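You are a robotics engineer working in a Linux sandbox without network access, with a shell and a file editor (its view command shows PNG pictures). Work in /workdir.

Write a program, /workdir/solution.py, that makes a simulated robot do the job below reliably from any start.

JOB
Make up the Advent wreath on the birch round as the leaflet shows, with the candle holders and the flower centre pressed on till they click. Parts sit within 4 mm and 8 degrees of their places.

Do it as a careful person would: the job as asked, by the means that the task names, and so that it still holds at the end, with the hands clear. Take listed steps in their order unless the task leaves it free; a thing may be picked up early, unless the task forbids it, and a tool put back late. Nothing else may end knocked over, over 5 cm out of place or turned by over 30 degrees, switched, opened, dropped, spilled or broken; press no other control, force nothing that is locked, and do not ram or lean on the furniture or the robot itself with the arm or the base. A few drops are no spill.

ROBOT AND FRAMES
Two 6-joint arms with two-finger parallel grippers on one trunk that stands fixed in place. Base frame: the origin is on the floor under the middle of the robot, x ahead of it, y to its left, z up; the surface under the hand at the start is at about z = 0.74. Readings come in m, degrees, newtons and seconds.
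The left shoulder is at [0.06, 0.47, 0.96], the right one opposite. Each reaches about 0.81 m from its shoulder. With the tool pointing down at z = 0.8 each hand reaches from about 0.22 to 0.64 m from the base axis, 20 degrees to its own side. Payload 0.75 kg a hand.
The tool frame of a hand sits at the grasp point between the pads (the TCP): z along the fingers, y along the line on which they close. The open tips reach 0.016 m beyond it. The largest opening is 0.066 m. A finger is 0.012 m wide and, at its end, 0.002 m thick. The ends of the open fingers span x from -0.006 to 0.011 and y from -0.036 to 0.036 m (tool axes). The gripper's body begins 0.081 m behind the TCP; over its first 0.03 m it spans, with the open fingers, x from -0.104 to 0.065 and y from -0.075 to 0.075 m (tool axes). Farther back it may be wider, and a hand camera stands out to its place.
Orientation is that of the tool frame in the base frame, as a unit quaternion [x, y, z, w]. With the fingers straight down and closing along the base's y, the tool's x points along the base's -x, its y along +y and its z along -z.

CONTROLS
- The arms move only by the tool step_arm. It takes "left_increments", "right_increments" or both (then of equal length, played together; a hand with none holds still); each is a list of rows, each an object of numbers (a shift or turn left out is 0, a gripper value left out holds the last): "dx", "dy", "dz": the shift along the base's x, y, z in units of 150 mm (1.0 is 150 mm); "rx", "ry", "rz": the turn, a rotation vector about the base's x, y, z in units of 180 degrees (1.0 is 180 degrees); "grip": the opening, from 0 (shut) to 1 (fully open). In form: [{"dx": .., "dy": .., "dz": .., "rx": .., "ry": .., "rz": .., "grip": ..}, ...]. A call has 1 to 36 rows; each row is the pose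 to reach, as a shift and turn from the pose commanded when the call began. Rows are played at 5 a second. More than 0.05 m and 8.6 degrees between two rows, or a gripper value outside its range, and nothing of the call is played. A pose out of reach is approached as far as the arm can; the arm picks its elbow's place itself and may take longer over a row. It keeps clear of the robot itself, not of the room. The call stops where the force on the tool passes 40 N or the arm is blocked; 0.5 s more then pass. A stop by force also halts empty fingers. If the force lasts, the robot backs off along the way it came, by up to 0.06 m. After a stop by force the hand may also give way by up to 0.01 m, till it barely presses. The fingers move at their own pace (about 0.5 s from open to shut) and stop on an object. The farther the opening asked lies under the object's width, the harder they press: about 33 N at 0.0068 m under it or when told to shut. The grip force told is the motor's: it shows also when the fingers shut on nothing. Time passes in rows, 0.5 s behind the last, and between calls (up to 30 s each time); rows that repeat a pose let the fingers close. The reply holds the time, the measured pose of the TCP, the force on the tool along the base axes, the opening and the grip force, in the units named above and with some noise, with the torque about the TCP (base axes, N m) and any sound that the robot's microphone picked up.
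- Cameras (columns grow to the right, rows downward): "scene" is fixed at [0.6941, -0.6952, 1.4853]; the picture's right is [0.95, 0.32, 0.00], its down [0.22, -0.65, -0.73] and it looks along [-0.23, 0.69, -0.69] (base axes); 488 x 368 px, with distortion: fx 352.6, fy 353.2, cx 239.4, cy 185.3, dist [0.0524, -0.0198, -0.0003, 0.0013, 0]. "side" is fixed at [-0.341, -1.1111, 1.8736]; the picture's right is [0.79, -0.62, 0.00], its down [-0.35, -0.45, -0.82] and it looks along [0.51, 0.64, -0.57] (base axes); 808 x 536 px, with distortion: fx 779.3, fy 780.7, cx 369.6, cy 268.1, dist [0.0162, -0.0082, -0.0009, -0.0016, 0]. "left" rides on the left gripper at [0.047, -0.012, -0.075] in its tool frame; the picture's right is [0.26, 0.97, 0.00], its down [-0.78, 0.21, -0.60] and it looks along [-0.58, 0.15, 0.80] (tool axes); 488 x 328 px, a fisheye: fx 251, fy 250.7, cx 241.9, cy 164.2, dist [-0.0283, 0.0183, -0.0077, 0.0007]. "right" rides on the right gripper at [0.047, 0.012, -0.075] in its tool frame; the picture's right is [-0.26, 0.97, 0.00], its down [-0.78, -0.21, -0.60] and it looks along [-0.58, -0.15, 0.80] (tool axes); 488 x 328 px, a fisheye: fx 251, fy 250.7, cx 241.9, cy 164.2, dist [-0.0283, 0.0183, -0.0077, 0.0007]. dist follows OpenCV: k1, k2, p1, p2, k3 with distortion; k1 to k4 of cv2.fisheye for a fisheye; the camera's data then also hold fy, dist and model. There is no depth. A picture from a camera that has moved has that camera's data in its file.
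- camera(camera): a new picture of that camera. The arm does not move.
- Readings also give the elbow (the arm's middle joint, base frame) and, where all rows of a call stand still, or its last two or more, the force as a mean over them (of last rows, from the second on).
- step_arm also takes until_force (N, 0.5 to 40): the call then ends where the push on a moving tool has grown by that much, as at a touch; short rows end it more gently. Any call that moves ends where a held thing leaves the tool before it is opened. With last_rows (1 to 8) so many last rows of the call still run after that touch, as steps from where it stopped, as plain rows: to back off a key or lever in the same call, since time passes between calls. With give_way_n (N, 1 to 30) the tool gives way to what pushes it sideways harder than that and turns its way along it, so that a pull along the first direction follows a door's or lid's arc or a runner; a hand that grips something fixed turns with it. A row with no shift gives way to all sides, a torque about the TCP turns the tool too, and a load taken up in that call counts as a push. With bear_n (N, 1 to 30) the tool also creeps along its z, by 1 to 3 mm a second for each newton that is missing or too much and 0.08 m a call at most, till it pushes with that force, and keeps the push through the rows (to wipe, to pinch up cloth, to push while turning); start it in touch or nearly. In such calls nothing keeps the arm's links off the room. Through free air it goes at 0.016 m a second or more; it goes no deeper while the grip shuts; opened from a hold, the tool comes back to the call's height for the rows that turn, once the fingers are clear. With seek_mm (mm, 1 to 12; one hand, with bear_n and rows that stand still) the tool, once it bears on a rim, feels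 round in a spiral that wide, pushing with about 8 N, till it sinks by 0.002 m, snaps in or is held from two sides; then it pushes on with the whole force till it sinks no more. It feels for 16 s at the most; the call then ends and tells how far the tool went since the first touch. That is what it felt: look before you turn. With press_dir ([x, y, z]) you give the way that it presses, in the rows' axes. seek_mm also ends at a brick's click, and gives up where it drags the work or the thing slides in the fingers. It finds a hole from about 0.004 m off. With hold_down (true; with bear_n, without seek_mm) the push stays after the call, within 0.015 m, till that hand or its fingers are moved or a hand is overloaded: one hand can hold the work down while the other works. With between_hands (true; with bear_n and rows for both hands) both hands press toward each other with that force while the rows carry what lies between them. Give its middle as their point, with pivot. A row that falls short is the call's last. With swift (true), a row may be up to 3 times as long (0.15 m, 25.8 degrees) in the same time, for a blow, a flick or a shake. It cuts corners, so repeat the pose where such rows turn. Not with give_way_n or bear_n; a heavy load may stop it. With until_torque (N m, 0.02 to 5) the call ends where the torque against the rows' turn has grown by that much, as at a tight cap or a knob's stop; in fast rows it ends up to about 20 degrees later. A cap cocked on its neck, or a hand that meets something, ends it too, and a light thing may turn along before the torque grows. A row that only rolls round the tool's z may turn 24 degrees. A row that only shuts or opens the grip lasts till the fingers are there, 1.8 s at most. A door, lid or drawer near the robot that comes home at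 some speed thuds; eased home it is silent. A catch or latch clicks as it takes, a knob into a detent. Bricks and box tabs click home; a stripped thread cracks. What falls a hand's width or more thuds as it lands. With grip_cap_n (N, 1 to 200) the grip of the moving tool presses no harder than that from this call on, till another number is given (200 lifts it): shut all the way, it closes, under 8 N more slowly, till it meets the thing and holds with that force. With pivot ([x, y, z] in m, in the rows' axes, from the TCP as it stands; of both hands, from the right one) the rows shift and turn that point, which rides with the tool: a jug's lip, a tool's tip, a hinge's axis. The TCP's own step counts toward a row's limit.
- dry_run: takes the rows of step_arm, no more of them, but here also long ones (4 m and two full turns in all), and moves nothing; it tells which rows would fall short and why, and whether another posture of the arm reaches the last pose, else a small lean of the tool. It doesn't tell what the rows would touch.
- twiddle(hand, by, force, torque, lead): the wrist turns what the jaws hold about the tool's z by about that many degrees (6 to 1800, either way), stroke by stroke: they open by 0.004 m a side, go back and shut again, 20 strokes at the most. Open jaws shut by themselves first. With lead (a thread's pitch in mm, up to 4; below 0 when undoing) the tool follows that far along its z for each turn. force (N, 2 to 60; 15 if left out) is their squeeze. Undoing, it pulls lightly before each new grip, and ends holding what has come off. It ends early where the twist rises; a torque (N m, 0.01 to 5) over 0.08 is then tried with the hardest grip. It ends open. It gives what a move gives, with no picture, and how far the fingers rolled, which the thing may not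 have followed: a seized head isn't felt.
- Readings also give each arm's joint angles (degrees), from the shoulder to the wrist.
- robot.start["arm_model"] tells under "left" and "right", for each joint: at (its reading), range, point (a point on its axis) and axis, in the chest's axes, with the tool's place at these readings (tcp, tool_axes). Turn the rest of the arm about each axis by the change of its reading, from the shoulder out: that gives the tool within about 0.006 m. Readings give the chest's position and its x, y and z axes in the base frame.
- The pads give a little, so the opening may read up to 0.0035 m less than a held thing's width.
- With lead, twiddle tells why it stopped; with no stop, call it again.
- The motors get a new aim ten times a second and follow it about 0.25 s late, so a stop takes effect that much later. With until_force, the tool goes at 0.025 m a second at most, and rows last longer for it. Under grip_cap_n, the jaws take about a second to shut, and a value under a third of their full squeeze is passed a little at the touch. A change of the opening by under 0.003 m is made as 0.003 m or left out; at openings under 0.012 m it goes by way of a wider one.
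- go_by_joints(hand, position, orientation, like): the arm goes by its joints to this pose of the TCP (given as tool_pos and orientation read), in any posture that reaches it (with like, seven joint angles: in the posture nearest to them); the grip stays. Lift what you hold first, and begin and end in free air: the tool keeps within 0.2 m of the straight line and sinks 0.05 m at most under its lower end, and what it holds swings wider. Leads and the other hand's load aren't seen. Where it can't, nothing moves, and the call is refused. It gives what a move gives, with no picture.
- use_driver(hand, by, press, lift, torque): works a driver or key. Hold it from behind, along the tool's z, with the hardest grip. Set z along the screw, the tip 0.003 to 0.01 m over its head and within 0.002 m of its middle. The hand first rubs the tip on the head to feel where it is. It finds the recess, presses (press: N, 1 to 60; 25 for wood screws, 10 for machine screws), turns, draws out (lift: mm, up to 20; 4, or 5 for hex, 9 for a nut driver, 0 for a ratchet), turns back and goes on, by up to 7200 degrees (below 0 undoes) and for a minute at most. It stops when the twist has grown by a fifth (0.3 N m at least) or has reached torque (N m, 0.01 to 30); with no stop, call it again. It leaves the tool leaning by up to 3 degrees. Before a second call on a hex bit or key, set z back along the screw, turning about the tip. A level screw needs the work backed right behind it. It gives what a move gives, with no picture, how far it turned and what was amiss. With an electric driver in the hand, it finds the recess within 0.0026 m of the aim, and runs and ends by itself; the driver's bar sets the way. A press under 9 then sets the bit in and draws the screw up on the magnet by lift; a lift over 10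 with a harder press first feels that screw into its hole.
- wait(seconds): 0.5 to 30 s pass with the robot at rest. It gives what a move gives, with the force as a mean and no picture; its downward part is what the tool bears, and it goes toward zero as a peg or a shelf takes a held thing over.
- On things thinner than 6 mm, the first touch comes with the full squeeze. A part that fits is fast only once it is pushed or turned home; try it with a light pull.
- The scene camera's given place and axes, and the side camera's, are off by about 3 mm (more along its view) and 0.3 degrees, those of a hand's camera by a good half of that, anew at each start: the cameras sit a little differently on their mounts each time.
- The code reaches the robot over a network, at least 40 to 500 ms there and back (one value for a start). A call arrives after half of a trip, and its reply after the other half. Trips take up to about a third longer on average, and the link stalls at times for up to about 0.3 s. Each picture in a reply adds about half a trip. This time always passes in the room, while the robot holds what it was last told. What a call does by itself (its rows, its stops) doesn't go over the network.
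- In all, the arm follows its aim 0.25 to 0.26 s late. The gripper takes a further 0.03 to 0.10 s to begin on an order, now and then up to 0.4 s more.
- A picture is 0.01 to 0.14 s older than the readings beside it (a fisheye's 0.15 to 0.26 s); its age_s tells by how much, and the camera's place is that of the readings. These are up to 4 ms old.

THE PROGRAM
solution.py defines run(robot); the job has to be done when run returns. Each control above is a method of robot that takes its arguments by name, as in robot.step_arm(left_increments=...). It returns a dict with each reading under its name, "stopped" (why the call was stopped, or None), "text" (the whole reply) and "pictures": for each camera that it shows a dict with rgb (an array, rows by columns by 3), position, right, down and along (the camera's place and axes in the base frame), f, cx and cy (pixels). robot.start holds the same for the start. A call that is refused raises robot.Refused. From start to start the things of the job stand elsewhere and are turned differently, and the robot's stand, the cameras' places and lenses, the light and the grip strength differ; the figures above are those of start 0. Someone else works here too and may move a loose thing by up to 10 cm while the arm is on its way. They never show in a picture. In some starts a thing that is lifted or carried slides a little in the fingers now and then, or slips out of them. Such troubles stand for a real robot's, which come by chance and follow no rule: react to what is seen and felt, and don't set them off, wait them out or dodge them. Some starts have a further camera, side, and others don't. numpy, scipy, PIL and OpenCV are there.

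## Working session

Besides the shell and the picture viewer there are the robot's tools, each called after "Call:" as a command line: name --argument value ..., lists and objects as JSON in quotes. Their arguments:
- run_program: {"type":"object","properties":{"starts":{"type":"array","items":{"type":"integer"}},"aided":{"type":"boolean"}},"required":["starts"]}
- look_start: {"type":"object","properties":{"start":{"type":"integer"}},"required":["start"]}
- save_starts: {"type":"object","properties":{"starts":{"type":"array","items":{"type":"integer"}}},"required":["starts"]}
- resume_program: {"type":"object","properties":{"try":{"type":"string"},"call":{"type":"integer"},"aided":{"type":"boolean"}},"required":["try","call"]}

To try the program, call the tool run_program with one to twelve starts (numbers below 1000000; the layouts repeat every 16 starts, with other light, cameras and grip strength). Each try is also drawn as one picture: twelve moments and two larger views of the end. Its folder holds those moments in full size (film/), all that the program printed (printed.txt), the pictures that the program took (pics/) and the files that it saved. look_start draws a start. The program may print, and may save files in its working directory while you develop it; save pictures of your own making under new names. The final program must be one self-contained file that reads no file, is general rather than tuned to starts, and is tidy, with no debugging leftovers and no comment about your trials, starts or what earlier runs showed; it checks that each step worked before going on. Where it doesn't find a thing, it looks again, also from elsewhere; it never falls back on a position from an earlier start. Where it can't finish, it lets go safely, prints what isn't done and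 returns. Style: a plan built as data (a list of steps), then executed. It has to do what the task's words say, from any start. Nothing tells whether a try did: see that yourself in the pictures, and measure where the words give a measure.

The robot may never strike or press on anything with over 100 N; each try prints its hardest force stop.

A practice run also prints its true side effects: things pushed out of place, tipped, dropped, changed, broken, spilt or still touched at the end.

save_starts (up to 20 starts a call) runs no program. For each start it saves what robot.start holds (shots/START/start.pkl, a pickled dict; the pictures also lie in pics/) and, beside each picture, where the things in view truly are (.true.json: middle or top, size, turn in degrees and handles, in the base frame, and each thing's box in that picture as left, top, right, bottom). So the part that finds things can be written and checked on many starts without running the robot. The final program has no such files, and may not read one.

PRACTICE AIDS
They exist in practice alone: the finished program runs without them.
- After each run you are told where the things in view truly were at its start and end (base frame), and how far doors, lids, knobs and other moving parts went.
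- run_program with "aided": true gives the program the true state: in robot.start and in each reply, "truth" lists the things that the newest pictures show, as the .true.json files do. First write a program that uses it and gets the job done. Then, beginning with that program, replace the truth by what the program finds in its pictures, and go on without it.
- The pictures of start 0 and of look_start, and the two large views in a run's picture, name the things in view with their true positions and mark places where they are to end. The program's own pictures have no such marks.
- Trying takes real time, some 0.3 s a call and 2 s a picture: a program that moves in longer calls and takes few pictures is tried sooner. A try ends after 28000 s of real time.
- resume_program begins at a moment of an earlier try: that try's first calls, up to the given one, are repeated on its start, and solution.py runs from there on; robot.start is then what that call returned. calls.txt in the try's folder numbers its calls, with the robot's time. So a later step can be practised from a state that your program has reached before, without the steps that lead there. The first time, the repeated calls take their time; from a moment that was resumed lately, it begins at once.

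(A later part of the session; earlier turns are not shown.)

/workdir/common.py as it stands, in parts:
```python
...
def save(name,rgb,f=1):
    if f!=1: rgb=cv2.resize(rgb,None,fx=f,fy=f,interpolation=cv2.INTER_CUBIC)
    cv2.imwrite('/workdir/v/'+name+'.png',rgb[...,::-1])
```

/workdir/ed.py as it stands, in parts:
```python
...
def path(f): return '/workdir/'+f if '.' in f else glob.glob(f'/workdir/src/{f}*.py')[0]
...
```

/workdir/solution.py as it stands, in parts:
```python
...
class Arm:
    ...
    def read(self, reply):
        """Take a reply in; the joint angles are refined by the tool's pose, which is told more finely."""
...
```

Call:
run_program --starts '[88,89,90,91,92,93,94,95,103,111,119,127]'

```text
start 88: the program ran to its end; ended at 2115 s after 1005 calls; force stops 0; side effects: none; picture: runs/025_start88/film.png
truly, at the start (base frame, m): red candle middle [0.455, -0.11, 0.8], turned -90.0 degrees; pine cone pick middle [0.455, 0.34, 0.779], turned -90.0 degrees; bauble pick middle [0.396, 0.402, 0.767], turned -125.0 degrees; red candle middle [0.525, -0.11, 0.8], turned -90.0 degrees; pine cone pick middle [0.368, 0.225, 0.767], turned -41.0 degrees; bauble pick middle [0.507, 0.376, 0.77], turned 166.0 degrees; red candle middle [0.595, -0.11, 0.8], turned -90.0 degrees; pine cone pick middle [0.595, 0.34, 0.779], turned -90.0 degrees; bauble pick middle [0.636, 0.473, 0.775], turned 54.0 degrees; red candle middle [0.665, -0.11, 0.8], turned -90.0 degrees; pine cone pick middle [0.566, 0.487, 0.775], turned 23.0 degrees; bauble pick middle [0.716, 0.374, 0.775], turned -61.0 degrees; green leaf whorl middle [0.666, -0.312, 0.754], turned 29.0 degrees; red petal whorl middle [0.475, -0.217, 0.754], turned -90.0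 degrees; candle holder middle [0.521, 0.302, 0.762], turned 21.0 degrees; candle holder middle [0.386, 0.324, 0.758], turned -47.0 degrees
truly, at the end (base frame, m): red candle middle [0.622, 0.162, 0.827], turned -81.0 degrees; pine cone pick middle [0.457, 0.094, 0.785], turned -88.0 degrees; bauble pick middle [0.464, 0.041, 0.785], turned -133.0 degrees; red candle middle [0.496, -0.001, 0.827], turned -84.0 degrees; pine cone pick middle [0.573, 0.182, 0.785], turned -54.0 degrees; bauble pick middle [0.52, 0.175, 0.785], turned -162.0 degrees; red candle middle [0.641, 0.017, 0.827], turned -93.0 degrees; pine cone pick middle [0.661, 0.066, 0.785], turned -140.0 degrees; bauble pick middle [0.654, 0.12, 0.785], turned 9.0 degrees; red candle middle [0.477, 0.142, 0.827], turned -61.0 degrees; pine cone pick middle [0.545, -0.022, 0.785], turned -31.0 degrees; bauble pick middle [0.598, -0.015, 0.785], turned -62.0 degrees; green leaf whorl middle [0.559, 0.081, 0.78], turned 127.0 degrees; red petal whorl middle [0.557, 0.078, 0.792], turned -132.0 degrees; candle holder middle [0.478, 0.143, 0.778], turned -84.0 degrees; candle holder middle [0.622, 0.162, 0.778], turned -44.0 degrees

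start 89: the program ran to its end; ended at 2031 s after 917 calls; force stops 0; side effects: none; picture: runs/025_start89/film.png
truly, at the start (base frame, m): red candle middle [0.455, -0.11, 0.8], turned -90.0 degrees; pine cone pick middle [0.371, 0.317, 0.767], turned -150.0 degrees; bauble pick middle [0.477, 0.478, 0.775], turned -63.0 degrees; red candle middle [0.525, -0.11, 0.8], turned -90.0 degrees; pine cone pick middle [0.525, 0.34, 0.779], turned -90.0 degrees; bauble pick middle [0.525, 0.41, 0.779], turned -90.0 degrees; red candle middle [0.595, -0.11, 0.8], turned -90.0 degrees; pine cone pick middle [0.573, 0.464, 0.775], turned -13.0 degrees; bauble pick middle [0.586, 0.368, 0.775], turned -84.0 degrees; red candle middle [0.665, -0.11, 0.8], turned -90.0 degrees; pine cone pick middle [0.716, 0.438, 0.763], turned -86.0 degrees; bauble pick middle [0.644, 0.477, 0.775], turned -80.0 degrees; green leaf whorl middle [0.696, -0.249, 0.754], turned -101.0 degrees; red petal whorl middle [0.475, -0.217, 0.754], turned -90.0 degrees; candle holder middle [0.455, 0.27, 0.771], turned -90.0 degrees; candle holder middle [0.376, 0.193, 0.758], turned 53.0 degrees
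truly, at the end (base frame, m): red candle middle [0.625, 0.154, 0.828], turned -84.0 degrees; pine cone pick middle [0.659, 0.057, 0.785], turned -103.0 degrees; bauble pick middle [0.46, 0.043, 0.785], turned -66.0 degrees; red candle middle [0.49, -0.001, 0.827], turned -81.0 degrees; pine cone pick middle [0.577, 0.178, 0.785], turned -117.0 degrees; bauble pick middle [0.524, 0.173, 0.785], turned -91.0 degrees; red candle middle [0.635, 0.009, 0.827], turned -96.0 degrees; pine cone pick middle [0.538, -0.025, 0.785], turned -74.0 degrees; bauble pick middle [0.654, 0.111, 0.785], turned -117.0 degrees; red candle middle [0.479, 0.144, 0.827], turned -71.0 degrees; pine cone pick middle [0.456, 0.096, 0.785], turned -156.0 degrees; bauble pick middle [0.591, -0.021, 0.785], turned -132.0 degrees; green leaf whorl middle [0.557, 0.076, 0.78], turned -52.0 degrees; red petal whorl middle [0.555, 0.075, 0.792], turned -138.0 degrees; candle holder middle [0.479, 0.144, 0.778], turned -115.0 degrees; candle holder middle [0.625, 0.154, 0.779], turned 65.0 degrees

start 90: the program ran to its end; ended at 2247 s after 1012 calls; force stops 0; side effects: none; picture: runs/025_start90/film.png
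truly, at the start (base frame, m): red candle middle [0.455, -0.11, 0.8], turned -90.0 degrees; pine cone pick middle [0.455, 0.34, 0.779], turned -90.0 degrees; bauble pick middle [0.41, 0.462, 0.775], turned 24.0 degrees; red candle middle [0.525, -0.11, 0.8], turned -90.0 degrees; pine cone pick middle [0.38, 0.314, 0.759], turned -67.0 degrees; bauble pick middle [0.516, 0.437, 0.775], turned 70.0 degrees; red candle middle [0.595, -0.11, 0.8], turned -90.0 degrees; pine cone pick middle [0.595, 0.34, 0.779], turned -90.0 degrees; bauble pick middle [0.595, 0.41, 0.779], turned -90.0 degrees; red candle middle [0.665, -0.11, 0.8], turned -90.0 degrees; pine cone pick middle [0.653, 0.599, 0.76], turned 116.0 degrees; bauble pick middle [0.692, 0.378, 0.775], turned 121.0 degrees; green leaf whorl middle [0.669, -0.315, 0.754], turned 11.0 degrees; red petal whorl middle [0.475, -0.218, 0.754], turned -90.0 degrees; candle holder middle [0.36, 0.226, 0.758], turned 105.0 degrees; candle holder middle [0.525, 0.27, 0.771], turned -90.0 degrees
truly, at the end (base frame, m): red candle middle [0.629, 0.151, 0.827], turned -85.0 degrees; pine cone pick middle [0.535, -0.024, 0.785], turned -128.0 degrees; bauble pick middle [0.46, 0.047, 0.785], turned 9.0 degrees; red candle middle [0.488, 0.002, 0.827], turned -83.0 degrees; pine cone pick middle [0.582, 0.176, 0.785], turned 59.0 degrees; bauble pick middle [0.529, 0.175, 0.785], turned 67.0 degrees; red candle middle [0.633, 0.005, 0.827], turned -80.0 degrees; pine cone pick middle [0.658, 0.052, 0.785], turned -145.0 degrees; bauble pick middle [0.657, 0.105, 0.785], turned -95.0 degrees; red candle middle [0.484, 0.147, 0.827], turned -86.0 degrees; pine cone pick middle [0.458, 0.1, 0.785], turned -81.0 degrees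; bauble pick middle [0.588, -0.022, 0.785], turned 95.0 degrees; green leaf whorl middle [0.559, 0.076, 0.78], turned 61.0 degrees; red petal whorl middle [0.557, 0.074, 0.792], turned -136.0 degrees; candle holder middle [0.629, 0.151, 0.778], turned 115.0 degrees; candle holder middle [0.488, 0.001, 0.778], turned -114.0 degrees

start 91: the program ran to its end; ended at 2493 s after 1010 calls; force stops 0; side effects: none; picture: runs/025_start91/film.png
truly, at the start (base frame, m): red candle middle [0.455, -0.11, 0.8], turned -90.0 degrees; pine cone pick middle [0.506, 0.373, 0.775], turned -51.0 degrees; bauble pick middle [0.391, 0.463, 0.767], turned -43.0 degrees; red candle middle [0.525, -0.11, 0.8], turned -90.0 degrees; pine cone pick middle [0.294, 0.352, 0.759], turned 24.0 degrees; bauble pick middle [0.389, 0.264, 0.767], turned 119.0 degrees; red candle middle [0.595, -0.11, 0.8], turned -90.0 degrees; pine cone pick middle [0.558, 0.504, 0.767], turned 94.0 degrees; bauble pick middle [0.622, 0.377, 0.775], turned -176.0 degrees; red candle middle [0.665, -0.11, 0.8], turned -90.0 degrees; pine cone pick middle [0.618, 0.504, 0.767], turned 109.0 degrees; bauble pick middle [0.723, 0.49, 0.767], turned -49.0 degrees; green leaf whorl middle [0.706, -0.294, 0.754], turned 48.0 degrees; red petal whorl middle [0.475, -0.218, 0.754], turned -90.0 degrees; candle holder middle [0.358, 0.198, 0.758], turned -74.0 degrees; candle holder middle [0.525, 0.27, 0.771], turned -90.0 degrees
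truly, at the end (base frame, m): red candle middle [0.628, 0.15, 0.827], turned -93.0 degrees; pine cone pick middle [0.658, 0.051, 0.785], turned -173.0 degrees; bauble pick middle [0.459, 0.045, 0.785], turned -56.0 degrees; red candle middle [0.487, 0.0, 0.827], turned -86.0 degrees; pine cone pick middle [0.457, 0.098, 0.785], turned 165.0 degrees; bauble pick middle [0.528, 0.174, 0.785], turned 119.0 degrees; red candle middle [0.633, 0.004, 0.827], turned -89.0 degrees; pine cone pick middle [0.581, 0.175, 0.785], turned -58.0 degrees; bauble pick middle [0.657, 0.104, 0.785], turned 177.0 degrees; red candle middle [0.483, 0.145, 0.827], turned -86.0 degrees; pine cone pick middle [0.534, -0.025, 0.785], turned 25.0 degrees; bauble pick middle [0.588, -0.024, 0.785], turned -68.0 degrees; green leaf whorl middle [0.558, 0.074, 0.78], turned 60.0 degrees; red petal whorl middle [0.555, 0.073, 0.792], turned -139.0 degrees; candle holder middle [0.628, 0.15, 0.778], turned -51.0 degrees; candle holder middle [0.483, 0.145, 0.778], turned -116.0 degrees

start 92: the program ran to its end; ended at 2581 s after 1033 calls; force stops 0; side effects: none; picture: runs/025_start92/film.png
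truly, at the start (base frame, m): red candle middle [0.455, -0.16, 0.8], turned -90.0 degrees; pine cone pick middle [0.517, 0.408, 0.775], turned -77.0 degrees; bauble pick middle [0.389, 0.365, 0.767], turned 79.0 degrees; red candle middle [0.525, -0.16, 0.8], turned -90.0 degrees; pine cone pick middle [0.356, 0.244, 0.767], turned 158.0 degrees; bauble pick middle [0.522, 0.319, 0.775], turned -86.0 degrees; red candle middle [0.595, -0.16, 0.8], turned -90.0 degrees; pine cone pick middle [0.702, 0.298, 0.775], turned -6.0 degrees; bauble pick middle [0.592, 0.444, 0.775], turned -61.0 degrees; red candle middle [0.665, -0.16, 0.8], turned -90.0 degrees; pine cone pick middle [0.666, 0.453, 0.767], turned -82.0 degrees; bauble pick middle [0.649, 0.324, 0.77], turned 179.0 degrees; green leaf whorl middle [0.702, -0.337, 0.754], turned 125.0 degrees; red petal whorl middle [0.475, -0.268, 0.754], turned -90.0 degrees; candle holder middle [0.462, 0.252, 0.762], turned -35.0 degrees; candle holder middle [0.525, 0.22, 0.771], turned -90.0 degrees
truly, at the end (base frame, m): red candle middle [0.632, 0.103, 0.827], turned -101.0 degrees; pine cone pick middle [0.533, -0.069, 0.785], turned -141.0 degrees; bauble pick middle [0.533, 0.129, 0.785], turned 91.0 degrees; red candle middle [0.487, -0.043, 0.827], turned -85.0 degrees; pine cone pick middle [0.586, 0.13, 0.785], turned -174.0 degrees; bauble pick middle [0.659, 0.057, 0.785], turned -82.0 degrees; red candle middle [0.633, -0.042, 0.827], turned -88.0 degrees; pine cone pick middle [0.659, 0.004, 0.785], turned -37.0 degrees; bauble pick middle [0.587, -0.069, 0.785], turned -125.0 degrees; red candle middle [0.486, 0.103, 0.827], turned -70.0 degrees; pine cone pick middle [0.46, 0.056, 0.785],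 turned -85.0 degrees; bauble pick middle [0.46, 0.003, 0.785], turned 53.0 degrees; green leaf whorl middle [0.56, 0.03, 0.78], turned 179.0 degrees; red petal whorl middle [0.558, 0.028, 0.792], turned -144.0 degrees; candle holder middle [0.486, 0.103, 0.778], turned 178.0 degrees; candle holder middle [0.487, -0.043, 0.778], turned -115.0 degrees

start 93: the program ran to its end; ended at 2166 s after 949 calls; force stops 0; side effects: none; picture: runs/025_start93/film.png
truly, at the start (base frame, m): red candle middle [0.455, -0.16, 0.8], turned -90.0 degrees; pine cone pick middle [0.507, 0.323, 0.775], turned -77.0 degrees; bauble pick middle [0.447, 0.408, 0.775], turned -121.0 degrees; red candle middle [0.525, -0.16, 0.8], turned -90.0 degrees; pine cone pick middle [0.365, 0.299, 0.767], turned -115.0 degrees; bauble pick middle [0.522, 0.4, 0.775], turned -164.0 degrees; red candle middle [0.595, -0.16, 0.8], turned -90.0 degrees; pine cone pick middle [0.595, 0.29, 0.779], turned -90.0 degrees; bauble pick middle [0.602, 0.426, 0.775], turned 176.0 degrees; red candle middle [0.665, -0.16, 0.8], turned -90.0 degrees; pine cone pick middle [0.665, 0.29, 0.779], turned -90.0 degrees; bauble pick middle [0.678, 0.407, 0.775], turned -50.0 degrees; green leaf whorl middle [0.691, -0.278, 0.754], turned -158.0 degrees; red petal whorl middle [0.475, -0.268, 0.754], turned -90.0 degrees; candle holder middle [0.382, 0.207, 0.758], turned 33.0 degrees; candle holder middle [0.483, 0.252, 0.762], turned -68.0 degrees
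truly, at the end (base frame, m): red candle middle [0.62, 0.111, 0.827], turned -93.0 degrees; pine cone pick middle [0.57, 0.132, 0.785], turned -58.0 degrees; bauble pick middle [0.462, -0.01, 0.785], turned -121.0 degrees; red candle middle [0.494, -0.053, 0.827], turned -82.0 degrees; pine cone pick middle [0.455, 0.042, 0.785], turned 33.0 degrees; bauble pick middle [0.518, 0.125, 0.785], turned -148.0 degrees; red candle middle [0.475, 0.092, 0.827], turned -88.0 degrees; pine cone pick middle [0.543, -0.073, 0.785], turned -126.0 degrees; bauble pick middle [0.652, 0.069, 0.785], turned 125.0 degrees; red candle middle [0.639, -0.033, 0.827], turned -75.0 degrees; pine cone pick middle [0.659, 0.016, 0.785], turned -95.0 degrees; bauble pick middle [0.597, -0.066, 0.785], turned -83.0 degrees; green leaf whorl middle [0.557, 0.03, 0.78], turned -115.0 degrees; red petal whorl middle [0.556, 0.027, 0.792], turned -132.0 degrees; candle holder middle [0.62, 0.111, 0.778], turned 44.0 degrees; candle holder middle [0.475, 0.092, 0.778], turned 164.0 degrees

start 94: the program ran to its end; ended at 2117 s after 942 calls; force stops 0; side effects: none; picture: runs/025_start94/film.png
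truly, at the start (base frame, m): red candle middle [0.455, -0.16, 0.8], turned -90.0 degrees; pine cone pick middle [0.455, 0.29, 0.779], turned -90.0 degrees; bauble pick middle [0.395, 0.436, 0.767], turned 107.0 degrees; red candle middle [0.525, -0.16, 0.8], turned -90.0 degrees; pine cone pick middle [0.526, 0.257, 0.775], turned 145.0 degrees; bauble pick middle [0.372, 0.288, 0.767], turned -74.0 degrees; red candle middle [0.595, -0.16, 0.8], turned -90.0 degrees; pine cone pick middle [0.689, 0.429, 0.775], turned 124.0 degrees; bauble pick middle [0.602, 0.331, 0.775], turned 174.0 degrees; red candle middle [0.665, -0.16, 0.8], turned -90.0 degrees; pine cone pick middle [0.714, 0.314, 0.775], turned -34.0 degrees; bauble pick middle [0.562, 0.424, 0.775], turned -77.0 degrees; green leaf whorl middle [0.658, -0.335, 0.754], turned 35.0 degrees; red petal whorl middle [0.488, -0.318, 0.754], turned 35.0 degrees; candle holder middle [0.386, 0.166, 0.758], turned 76.0 degrees; candle holder middle [0.359, 0.228, 0.758], turned 124.0 degrees
truly, at the end (base frame, m): red candle middle [0.63, 0.103, 0.827], turned -93.0 degrees; pine cone pick middle [0.458, 0.054, 0.785], turned -89.0 degrees; bauble pick middle [0.459, 0.001, 0.785], turned 83.0 degrees; red candle middle [0.487, -0.045, 0.827], turned -84.0 degrees; pine cone pick middle [0.583, 0.129, 0.785], turned 161.0 degrees; bauble pick middle [0.529, 0.128, 0.785], turned -53.0 degrees; red candle middle [0.484, 0.1, 0.827], turned -91.0 degrees; pine cone pick middle [0.533, -0.071, 0.785], turned 114.0 degrees; bauble pick middle [0.586, -0.07, 0.785], turned 128.0 degrees; red candle middle [0.632, -0.043, 0.827], turned -81.0 degrees; pine cone pick middle [0.658, 0.004, 0.785], turned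 -47.0 degrees; bauble pick middle [0.657, 0.058, 0.785], turned -142.0 degrees; green leaf whorl middle [0.558, 0.029, 0.78], turned 59.0 degrees; red petal whorl middle [0.56, 0.027, 0.792], turned -37.0 degrees; candle holder middle [0.63, 0.103, 0.778], turned 96.0 degrees; candle holder middle [0.487, -0.045, 0.778], turned 143.0 degrees

start 95: the program ran to its end; ended at 2102 s after 1013 calls; force stops 0; side effects: none; picture: runs/025_start95/film.png
truly, at the start (base frame, m): red candle middle [0.455, -0.11, 0.8], turned -90.0 degrees; pine cone pick middle [0.449, 0.306, 0.77], turned -110.0 degrees; bauble pick middle [0.463, 0.507, 0.767], turned -102.0 degrees; red candle middle [0.525, -0.11, 0.8], turned -90.0 degrees; pine cone pick middle [0.379, 0.313, 0.767], turned -45.0 degrees; bauble pick middle [0.525, 0.41, 0.779], turned -90.0 degrees; red candle middle [0.595, -0.11, 0.8], turned -90.0 degrees; pine cone pick middle [0.557, 0.506, 0.767], turned -172.0 degrees; bauble pick middle [0.609, 0.384, 0.775], turned 120.0 degrees; red candle middle [0.665, -0.11, 0.8], turned -90.0 degrees; pine cone pick middle [0.68, 0.462, 0.775], turned -165.0 degrees; bauble pick middle [0.619, 0.472, 0.775], turned -115.0 degrees; green leaf whorl middle [0.654, -0.323, 0.754], turned -95.0 degrees; red petal whorl middle [0.491, -0.268, 0.754], turned 98.0 degrees; candle holder middle [0.41, 0.246, 0.766], turned 90.0 degrees; candle holder middle [0.518, 0.309, 0.762], turned 169.0 degrees
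truly, at the end (base frame, m): red candle middle [0.632, 0.139, 0.827], turned -97.0 degrees; pine cone pick middle [0.652, 0.039, 0.785], turned -85.0 degrees; bauble pick middle [0.453, 0.053, 0.785], turned -145.0 degrees; red candle middle [0.486, 0.15, 0.827], turned -57.0 degrees; pine cone pick middle [0.589, 0.17, 0.785], turned -36.0 degrees; bauble pick middle [0.535, 0.173, 0.785], turned -102.0 degrees; red candle middle [0.622, -0.006, 0.827], turned -105.0 degrees; pine cone pick middle [0.457, 0.106, 0.785], turned 178.0 degrees; bauble pick middle [0.574, -0.029, 0.785], turned 61.0 degrees; red candle middle [0.476, 0.005, 0.827], turned -98.0 degrees; pine cone pick middle [0.521, -0.025, 0.785], turned 174.0 degrees; bauble pick middle [0.656, 0.092, 0.785], turned -154.0 degrees; green leaf whorl middle [0.555, 0.072, 0.78], turned -123.0 degrees; red petal whorl middle [0.553, 0.07, 0.792], turned -144.0 degrees; candle holder middle [0.633, 0.14, 0.778], turned 89.0 degrees; candle holder middle [0.622, -0.005, 0.778], turned -154.0 degrees

start 103: the program ran to its end; ended at 2220 s after 975 calls; force stops 0; side effects: none; picture: runs/025_start103/film.png
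truly, at the start (base frame, m): red candle middle [0.455, -0.11, 0.8], turned -90.0 degrees; pine cone pick middle [0.385, 0.279, 0.767], turned 174.0 degrees; bauble pick middle [0.403, 0.443, 0.775], turned 154.0 degrees; red candle middle [0.525, -0.11, 0.8], turned -90.0 degrees; pine cone pick middle [0.472, 0.306, 0.77], turned 1.0 degrees; bauble pick middle [0.525, 0.41, 0.779], turned -90.0 degrees; red candle middle [0.595, -0.11, 0.8], turned -90.0 degrees; pine cone pick middle [0.602, 0.505, 0.767], turned 20.0 degrees; bauble pick middle [0.533, 0.468, 0.775], turned -94.0 degrees; red candle middle [0.665, -0.11, 0.8], turned -90.0 degrees; pine cone pick middle [0.657, 0.375, 0.769], turned 0.0 degrees; bauble pick middle [0.717, 0.474, 0.775], turned 25.0 degrees; green leaf whorl middle [0.684, -0.263, 0.754], turned 179.0 degrees; red petal whorl middle [0.473, -0.325, 0.754], turned 76.0 degrees; candle holder middle [0.366, 0.347, 0.758], turned -24.0 degrees; candle holder middle [0.525, 0.27, 0.771], turned -90.0 degrees
truly, at the end (base frame, m): red candle middle [0.631, 0.147, 0.827], turned -95.0 degrees; pine cone pick middle [0.586, 0.175, 0.785], turned 136.0 degrees; bauble pick middle [0.456, 0.052, 0.785], turned 140.0 degrees; red candle middle [0.482, 0.006, 0.827], turned -87.0 degrees; pine cone pick middle [0.655, 0.047, 0.785], turned 34.0 degrees; bauble pick middle [0.657, 0.1, 0.785], turned -157.0 degrees; red candle middle [0.627, 0.001, 0.827], turned -107.0 degrees; pine cone pick middle [0.527, -0.022, 0.785], turned -76.0 degrees; bauble pick middle [0.532, 0.176, 0.785], turned -107.0 degrees; red candle middle [0.486, 0.151, 0.827], turned -87.0 degrees; pine cone pick middle [0.458, 0.105, 0.785], turned -39.0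 degrees; bauble pick middle [0.581, -0.024, 0.785], turned 1.0 degrees; green leaf whorl middle [0.556, 0.076, 0.78], turned -121.0 degrees; red petal whorl middle [0.554, 0.077, 0.792], turned 167.0 degrees; candle holder middle [0.631, 0.147, 0.778], turned -19.0 degrees; candle holder middle [0.482, 0.005, 0.778], turned -131.0 degrees

start 111: the program ran to its end; ended at 2344 s after 1016 calls; force stops 0; side effects: none; picture: runs/025_start111/film.png
truly, at the start (base frame, m): red candle middle [0.455, -0.11, 0.8], turned -90.0 degrees; pine cone pick middle [0.449, 0.306, 0.77], turned -110.0 degrees; bauble pick middle [0.463, 0.507, 0.767], turned -102.0 degrees; red candle middle [0.525, -0.11, 0.8], turned -90.0 degrees; pine cone pick middle [0.379, 0.313, 0.767], turned -45.0 degrees; bauble pick middle [0.525, 0.41, 0.779], turned -90.0 degrees; red candle middle [0.595, -0.11, 0.8], turned -90.0 degrees; pine cone pick middle [0.557, 0.506, 0.767], turned -172.0 degrees; bauble pick middle [0.609, 0.384, 0.775], turned 120.0 degrees; red candle middle [0.665, -0.11, 0.8], turned -90.0 degrees; pine cone pick middle [0.68, 0.462, 0.775], turned -165.0 degrees; bauble pick middle [0.619, 0.472, 0.775], turned -115.0 degrees; green leaf whorl middle [0.654, -0.323, 0.754], turned -95.0 degrees; red petal whorl middle [0.491, -0.268, 0.754], turned 98.0 degrees; candle holder middle [0.41, 0.246, 0.766], turned 90.0 degrees; candle holder middle [0.518, 0.309, 0.762], turned 169.0 degrees
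truly, at the end (base frame, m): red candle middle [0.63, 0.146, 0.827], turned -95.0 degrees; pine cone pick middle [0.655, 0.047, 0.785], turned -82.0 degrees; bauble pick middle [0.457, 0.048, 0.785], turned -149.0 degrees; red candle middle [0.484, 0.147, 0.827], turned -54.0 degrees; pine cone pick middle [0.584, 0.173, 0.785], turned -34.0 degrees; bauble pick middle [0.531, 0.173, 0.785], turned -94.0 degrees; red candle middle [0.628, 0.001, 0.827], turned -92.0 degrees; pine cone pick middle [0.457, 0.101, 0.785], turned -174.0 degrees; bauble pick middle [0.582, -0.025, 0.785], turned 61.0 degrees; red candle middle [0.482, 0.002, 0.827], turned -107.0 degrees; pine cone pick middle [0.529, -0.025, 0.785], turned 174.0 degrees; bauble pick middle [0.656, 0.1, 0.785], turned -155.0 degrees; green leaf whorl middle [0.556, 0.073, 0.78], turned -119.0 degrees; red petal whorl middle [0.555, 0.072, 0.792], turned -139.0 degrees; candle holder middle [0.63, 0.146, 0.778], turned 86.0 degrees; candle holder middle [0.629, 0.001, 0.778], turned -151.0 degrees

start 119: the program ran to its end; ended at 3153 s after 1210 calls; force stops 0; side effects: none; picture: runs/025_start119/film.png
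truly, at the start (base frame, m): red candle middle [0.455, -0.11, 0.8], turned -90.0 degrees; pine cone pick middle [0.385, 0.279, 0.767], turned 174.0 degrees; bauble pick middle [0.403, 0.443, 0.775], turned 154.0 degrees; red candle middle [0.525, -0.11, 0.8], turned -90.0 degrees; pine cone pick middle [0.472, 0.306, 0.77], turned 1.0 degrees; bauble pick middle [0.525, 0.41, 0.779], turned -90.0 degrees; red candle middle [0.595, -0.11, 0.8], turned -90.0 degrees; pine cone pick middle [0.602, 0.505, 0.767], turned 20.0 degrees; bauble pick middle [0.533, 0.468, 0.775], turned -94.0 degrees; red candle middle [0.665, -0.11, 0.8], turned -90.0 degrees; pine cone pick middle [0.657, 0.375, 0.769], turned 0.0 degrees; bauble pick middle [0.717, 0.474, 0.775], turned 25.0 degrees; green leaf whorl middle [0.684, -0.263, 0.754], turned 179.0 degrees; red petal whorl middle [0.473, -0.325, 0.754], turned 76.0 degrees; candle holder middle [0.366, 0.347, 0.758], turned -24.0 degrees; candle holder middle [0.525, 0.27, 0.771], turned -90.0 degrees
truly, at the end (base frame, m): red candle middle [0.633, 0.147, 0.827], turned -91.0 degrees; pine cone pick middle [0.587, 0.174, 0.785], turned 134.0 degrees; bauble pick middle [0.458, 0.052, 0.785], turned 150.0 degrees; red candle middle [0.483, 0.005, 0.827], turned -85.0 degrees; pine cone pick middle [0.657, 0.046, 0.785], turned 26.0 degrees; bauble pick middle [0.658, 0.1, 0.785], turned -154.0 degrees; red candle middle [0.628, 0.001, 0.827], turned -91.0 degrees; pine cone pick middle [0.529, -0.023, 0.785], turned -66.0 degrees; bauble pick middle [0.534, 0.176, 0.785], turned -103.0 degrees; red candle middle [0.487, 0.15, 0.827], turned -88.0 degrees; pine cone pick middle [0.459, 0.106, 0.785], turned -37.0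 degrees; bauble pick middle [0.582, -0.024, 0.785], turned 4.0 degrees; green leaf whorl middle [0.558, 0.075, 0.78], turned -123.0 degrees; red petal whorl middle [0.561, 0.076, 0.792], turned 12.0 degrees; candle holder middle [0.633, 0.147, 0.778], turned -25.0 degrees; candle holder middle [0.629, 0.001, 0.778], turned -6.0 degrees

start 127: the program ran to its end; ended at 2415 s after 1042 calls; force stops 0; side effects: none; picture: runs/025_start127/film.png
truly, at the start (base frame, m): red candle middle [0.455, -0.11, 0.8], turned -90.0 degrees; pine cone pick middle [0.449, 0.306, 0.77], turned -110.0 degrees; bauble pick middle [0.463, 0.507, 0.767], turned -102.0 degrees; red candle middle [0.525, -0.11, 0.8], turned -90.0 degrees; pine cone pick middle [0.379, 0.313, 0.767], turned -45.0 degrees; bauble pick middle [0.525, 0.41, 0.779], turned -90.0 degrees; red candle middle [0.595, -0.11, 0.8], turned -90.0 degrees; pine cone pick middle [0.557, 0.506, 0.767], turned -172.0 degrees; bauble pick middle [0.609, 0.384, 0.775], turned 120.0 degrees; red candle middle [0.665, -0.11, 0.8], turned -90.0 degrees; pine cone pick middle [0.68, 0.462, 0.775], turned -165.0 degrees; bauble pick middle [0.619, 0.472, 0.775], turned -115.0 degrees; green leaf whorl middle [0.654, -0.323, 0.754], turned -95.0 degrees; red petal whorl middle [0.491, -0.268, 0.754], turned 98.0 degrees; candle holder middle [0.41, 0.246, 0.766], turned 90.0 degrees; candle holder middle [0.518, 0.309, 0.762], turned 169.0 degrees
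truly, at the end (base frame, m): red candle middle [0.629, 0.146, 0.827], turned -96.0 degrees; pine cone pick middle [0.655, 0.047, 0.785], turned -82.0 degrees; bauble pick middle [0.457, 0.049, 0.785], turned -145.0 degrees; red candle middle [0.484, 0.148, 0.827], turned -55.0 degrees; pine cone pick middle [0.584, 0.173, 0.785], turned -94.0 degrees; bauble pick middle [0.53, 0.174, 0.785], turned -71.0 degrees; red candle middle [0.628, 0.001, 0.827], turned -96.0 degrees; pine cone pick middle [0.457, 0.102, 0.785], turned 177.0 degrees; bauble pick middle [0.582, -0.025, 0.785], turned 66.0 degrees; red candle middle [0.482, 0.001, 0.827], turned -105.0 degrees; pine cone pick middle [0.529, -0.025, 0.785], turned 149.0 degrees; bauble pick middle [0.656, 0.1, 0.785], turned -153.0 degrees; green leaf whorl middle [0.556, 0.074, 0.78], turned -121.0 degrees; red petal whorl middle [0.555, 0.073, 0.792], turned -142.0 degrees; candle holder middle [0.63, 0.147, 0.778], turned 89.0 degrees; candle holder middle [0.629, 0.001, 0.778], turned -154.0 degrees
```

```bash
cd /workdir && md5sum solution.py runs/025_start88/solution.py; cat runs/025_start*/printed.txt | wc -c
python - <<'EOF'
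src = open('t99.py').read()
head, tail = src.split('T = {')[0], src.split('}\nw = ')[1]
T = '''T = {
88: ([(622,162),(496,-1),(641,17),(477,142)],[(457,94),(573,182),(661,66),(545,-22)],[(464,41),(520,175),(654,120),(598,-15)],(559,81,127),(557,78,-132),80),
89: ([(625,154),(490,-1),(635,9),(479,144)],[(659,57),(577,178),(538,-25),(456,96)],[(460,43),(524,173),(654,111),(591,-21)],(557,76,-52),(555,75,-138),80),
90: ([(629,151),(488,2),(633,5),(484,147)],[(535,-24),(582,176),(658,52),(458,100)],[(460,47),(529,175),(657,105),(588,-22)],(559,76,61),(557,74,-136),80),
91: ([(628,150),(487,0),(633,4),(483,145)],[(658,51),(457,98),(581,175),(534,-25)],[(459,45),(528,174),(657,104),(588,-24)],(558,74,60),(555,73,-139),80),
92: ([(632,103),(487,-43),(633,-42),(486,103)],[(533,-69),(586,130),(659,4),(460,56)],[(533,129),(659,57),(587,-69),(460,3)],(560,30,179),(558,28,-144),30),
93: ([(620,111),(494,-53),(475,92),(639,-33)],[(570,132),(455,42),(543,-73),(659,16)],[(462,-10),(518,125),(652,69),(597,-66)],(557,30,-115),(556,27,-132),30),
94: ([(630,103),(487,-45),(484,100),(632,-43)],[(458,54),(583,129),(533,-71),(658,4)],[(459,1),(529,128),(586,-70),(657,58)],(558,29,59),(560,27,-37),30),
95: ([(632,139),(486,150),(622,-6),(476,5)],[(652,39),(589,170),(457,106),(521,-25)],[(453,53),(535,173),(574,-29),(656,92)],(555,72,-123),(553,70,-144),80),
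103: ([(631,147),(482,6),(627,1),(486,151)],[(586,175),(655,47),(527,-22),(458,105)],[(456,52),(657,100),(532,176),(581,-24)],(556,76,-121),(554,77,167),80),
111: ([(630,146),(484,147),(628,1),(482,2)],[(655,47),(584,173),(457,101),(529,-25)],[(457,48),(531,173),(582,-25),(656,100)],(556,73,-119),(555,72,-139),80),
119: ([(633,147),(483,5),(628,1),(487,150)],[(587,174),(657,46),(529,-23),(459,106)],[(458,52),(658,100),(534,176),(582,-24)],(558,75,-123),(561,76,12),80),
127: ([(629,146),(484,148),(628,1),(482,1)],[(655,47),(584,173),(457,102),(529,-25)],[(457,49),(530,174),(582,-25),(656,100)],(556,74,-121),(555,73,-142),80),
}
w = '''
open('t103.py', 'w').write(head + T + tail)
EOF
python t103.py
cat > t104.py <<'EOF'
import glob, os
from PIL import Image, ImageDraw
S = [88,89,90,91,92,93,94,95,103,111,119,127]
pics = lambda s: sorted(glob.glob(f'runs/025_start{s}/pics/*.png'), key=lambda f: int(os.path.basename(f).split('_')[0]))[4:]
sheet = Image.new('RGB', (488*3, 328*4))
for k, s in enumerate(S):
    im = Image.open(pics(s)[-5]).convert('RGB'); ImageDraw.Draw(im).text((230, 310), f'{s}', fill='blue')
    sheet.paste(im, (488*(k % 3), 328*(k//3)))
sheet.save('v/end025.png')
items = []
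for s in S:
    calls = [l.split() for l in open(f'runs/025_start{s}/calls.txt')]
    js = [int(c[0]) for c in calls if c[3] == 'go_by_joints'][2:]
    groups = []
    for j in js:
        if groups and len(groups[-1]) % 2 and j - groups[-1][-1] < 25 or groups and j - groups[-1][-1] == 1: groups[-1].append(j)
        else: groups.append([j])
    cams = [int(c[0]) for c in calls if c[3] == 'camera']; fs = pics(s)
    print(s, len(groups))
    for g in groups:
        print('   ', g, ''.join({'camera': 'c', 'step_arm': 's'}.get(c[3], 'J') for c in calls[g[0]-22:g[-1]]))
        k = sum(c < g[0] for c in cams)
        items.append((s, g[0], [(cams[i], fs[i]) for i in (k-3, k-2, k-1)]))
W, H = 400, 269
for n in range(0, len(items), 6):
    sheet = Image.new('RGB', (W*3, H*6))
    for r, (s, e, ps) in enumerate(items[n:n+6]):
        for c, (call, f) in enumerate(ps):
            im = Image.open(f).convert('RGB').resize((W, H)); d = ImageDraw.Draw(im)
            d.rectangle((90, H-16, 310, H), fill='black'); d.text((95, H-14), f'start {s} rec {e} call {call} {os.path.basename(f)[-9:-4]}', fill='yellow')
            sheet.paste(im, (W*c, H*r))
    sheet.save(f'v/rec025_{n//6}.png')
print(len(items))
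EOF
python t104.py
```

```text
7958792efd7ad9612b9685088ab9f643  solution.py
7958792efd7ad9612b9685088ab9f643  runs/025_start88/solution.py
0
88 round off 1.0 mm yaw   7.5 | ring worst 0.9 mm | green 0.9 mm  -0.5 deg | red 2.9 mm   1.9 deg
89 round off 4.4 mm yaw   4.0 | ring worst 1.1 mm | green 0.6 mm   4.0 deg | red 2.8 mm  -0.6 deg
90 round off 4.1 mm yaw   1.5 | ring worst 0.7 mm | green 0.6 mm  -0.5 deg | red 2.6 mm   3.9 deg
91 round off 5.7 mm yaw   1.8 | ring worst 0.8 mm | green 0.8 mm  -1.8 deg | red 3.3 mm   0.7 deg
92 round off 0.4 mm yaw   0.3 | ring worst 0.8 mm | green 0.4 mm  -1.3 deg | red 2.7 mm  -2.9 deg
93 round off 3.1 mm yaw   7.6 | ring worst 0.8 mm | green 0.7 mm  -2.6 deg | red 2.5 mm   1.9 deg
94 round off 2.2 mm yaw   1.0 | ring worst 0.6 mm | green 0.0 mm  -2.0 deg | red 2.8 mm   0.6 deg
95 round off 9.6 mm yaw  -4.1 | ring worst 1.0 mm | green 0.6 mm   1.1 deg | red 2.7 mm   1.6 deg
103 round off 5.2 mm yaw  -1.7 | ring worst 0.9 mm | green 0.5 mm   0.7 deg | red 2.6 mm   1.5 deg
111 round off 7.1 mm yaw  -0.6 | ring worst 0.9 mm | green 1.0 mm   1.6 deg | red 2.4 mm   3.0 deg
119 round off 4.7 mm yaw  -1.6 | ring worst 0.8 mm | green 0.8 mm  -1.4 deg | red 3.1 mm   0.7 deg
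127 round off 7.0 mm yaw  -0.5 | ring worst 1.2 mm | green 0.3 mm  -0.5 deg | red 1.7 mm  -0.1 deg
88 0
89 1
    [181, 182] ccssssssccssscsscscscJJ
90 0
91 1
    [474, 484] cscsscscscsssssssssccJsssssssssJ
92 0
93 1
    [536, 538] sccssssccsssssccsscscJsJ
94 0
95 2
    [144, 145] sssccssscsscscscscsscJJ
    [421, 423] cscscssssssssssssscscJsJ
103 1
    [412, 414] cssssssssssssssssscscJsJ
111 2
    [433, 435] cscscssssssssssssscscJsJ
    [634] scscscscsscssssssssssJ
119 3
    [295, 304] cssscscscssssssssssccJssssssssJ
    [335, 345] sssssssssssssccssssccJsssssssssJ
    [520, 522] cscssssssssssssssscscJsJ
127 1
    [429, 431] scscsssssssssssssscscJsJ
12
```

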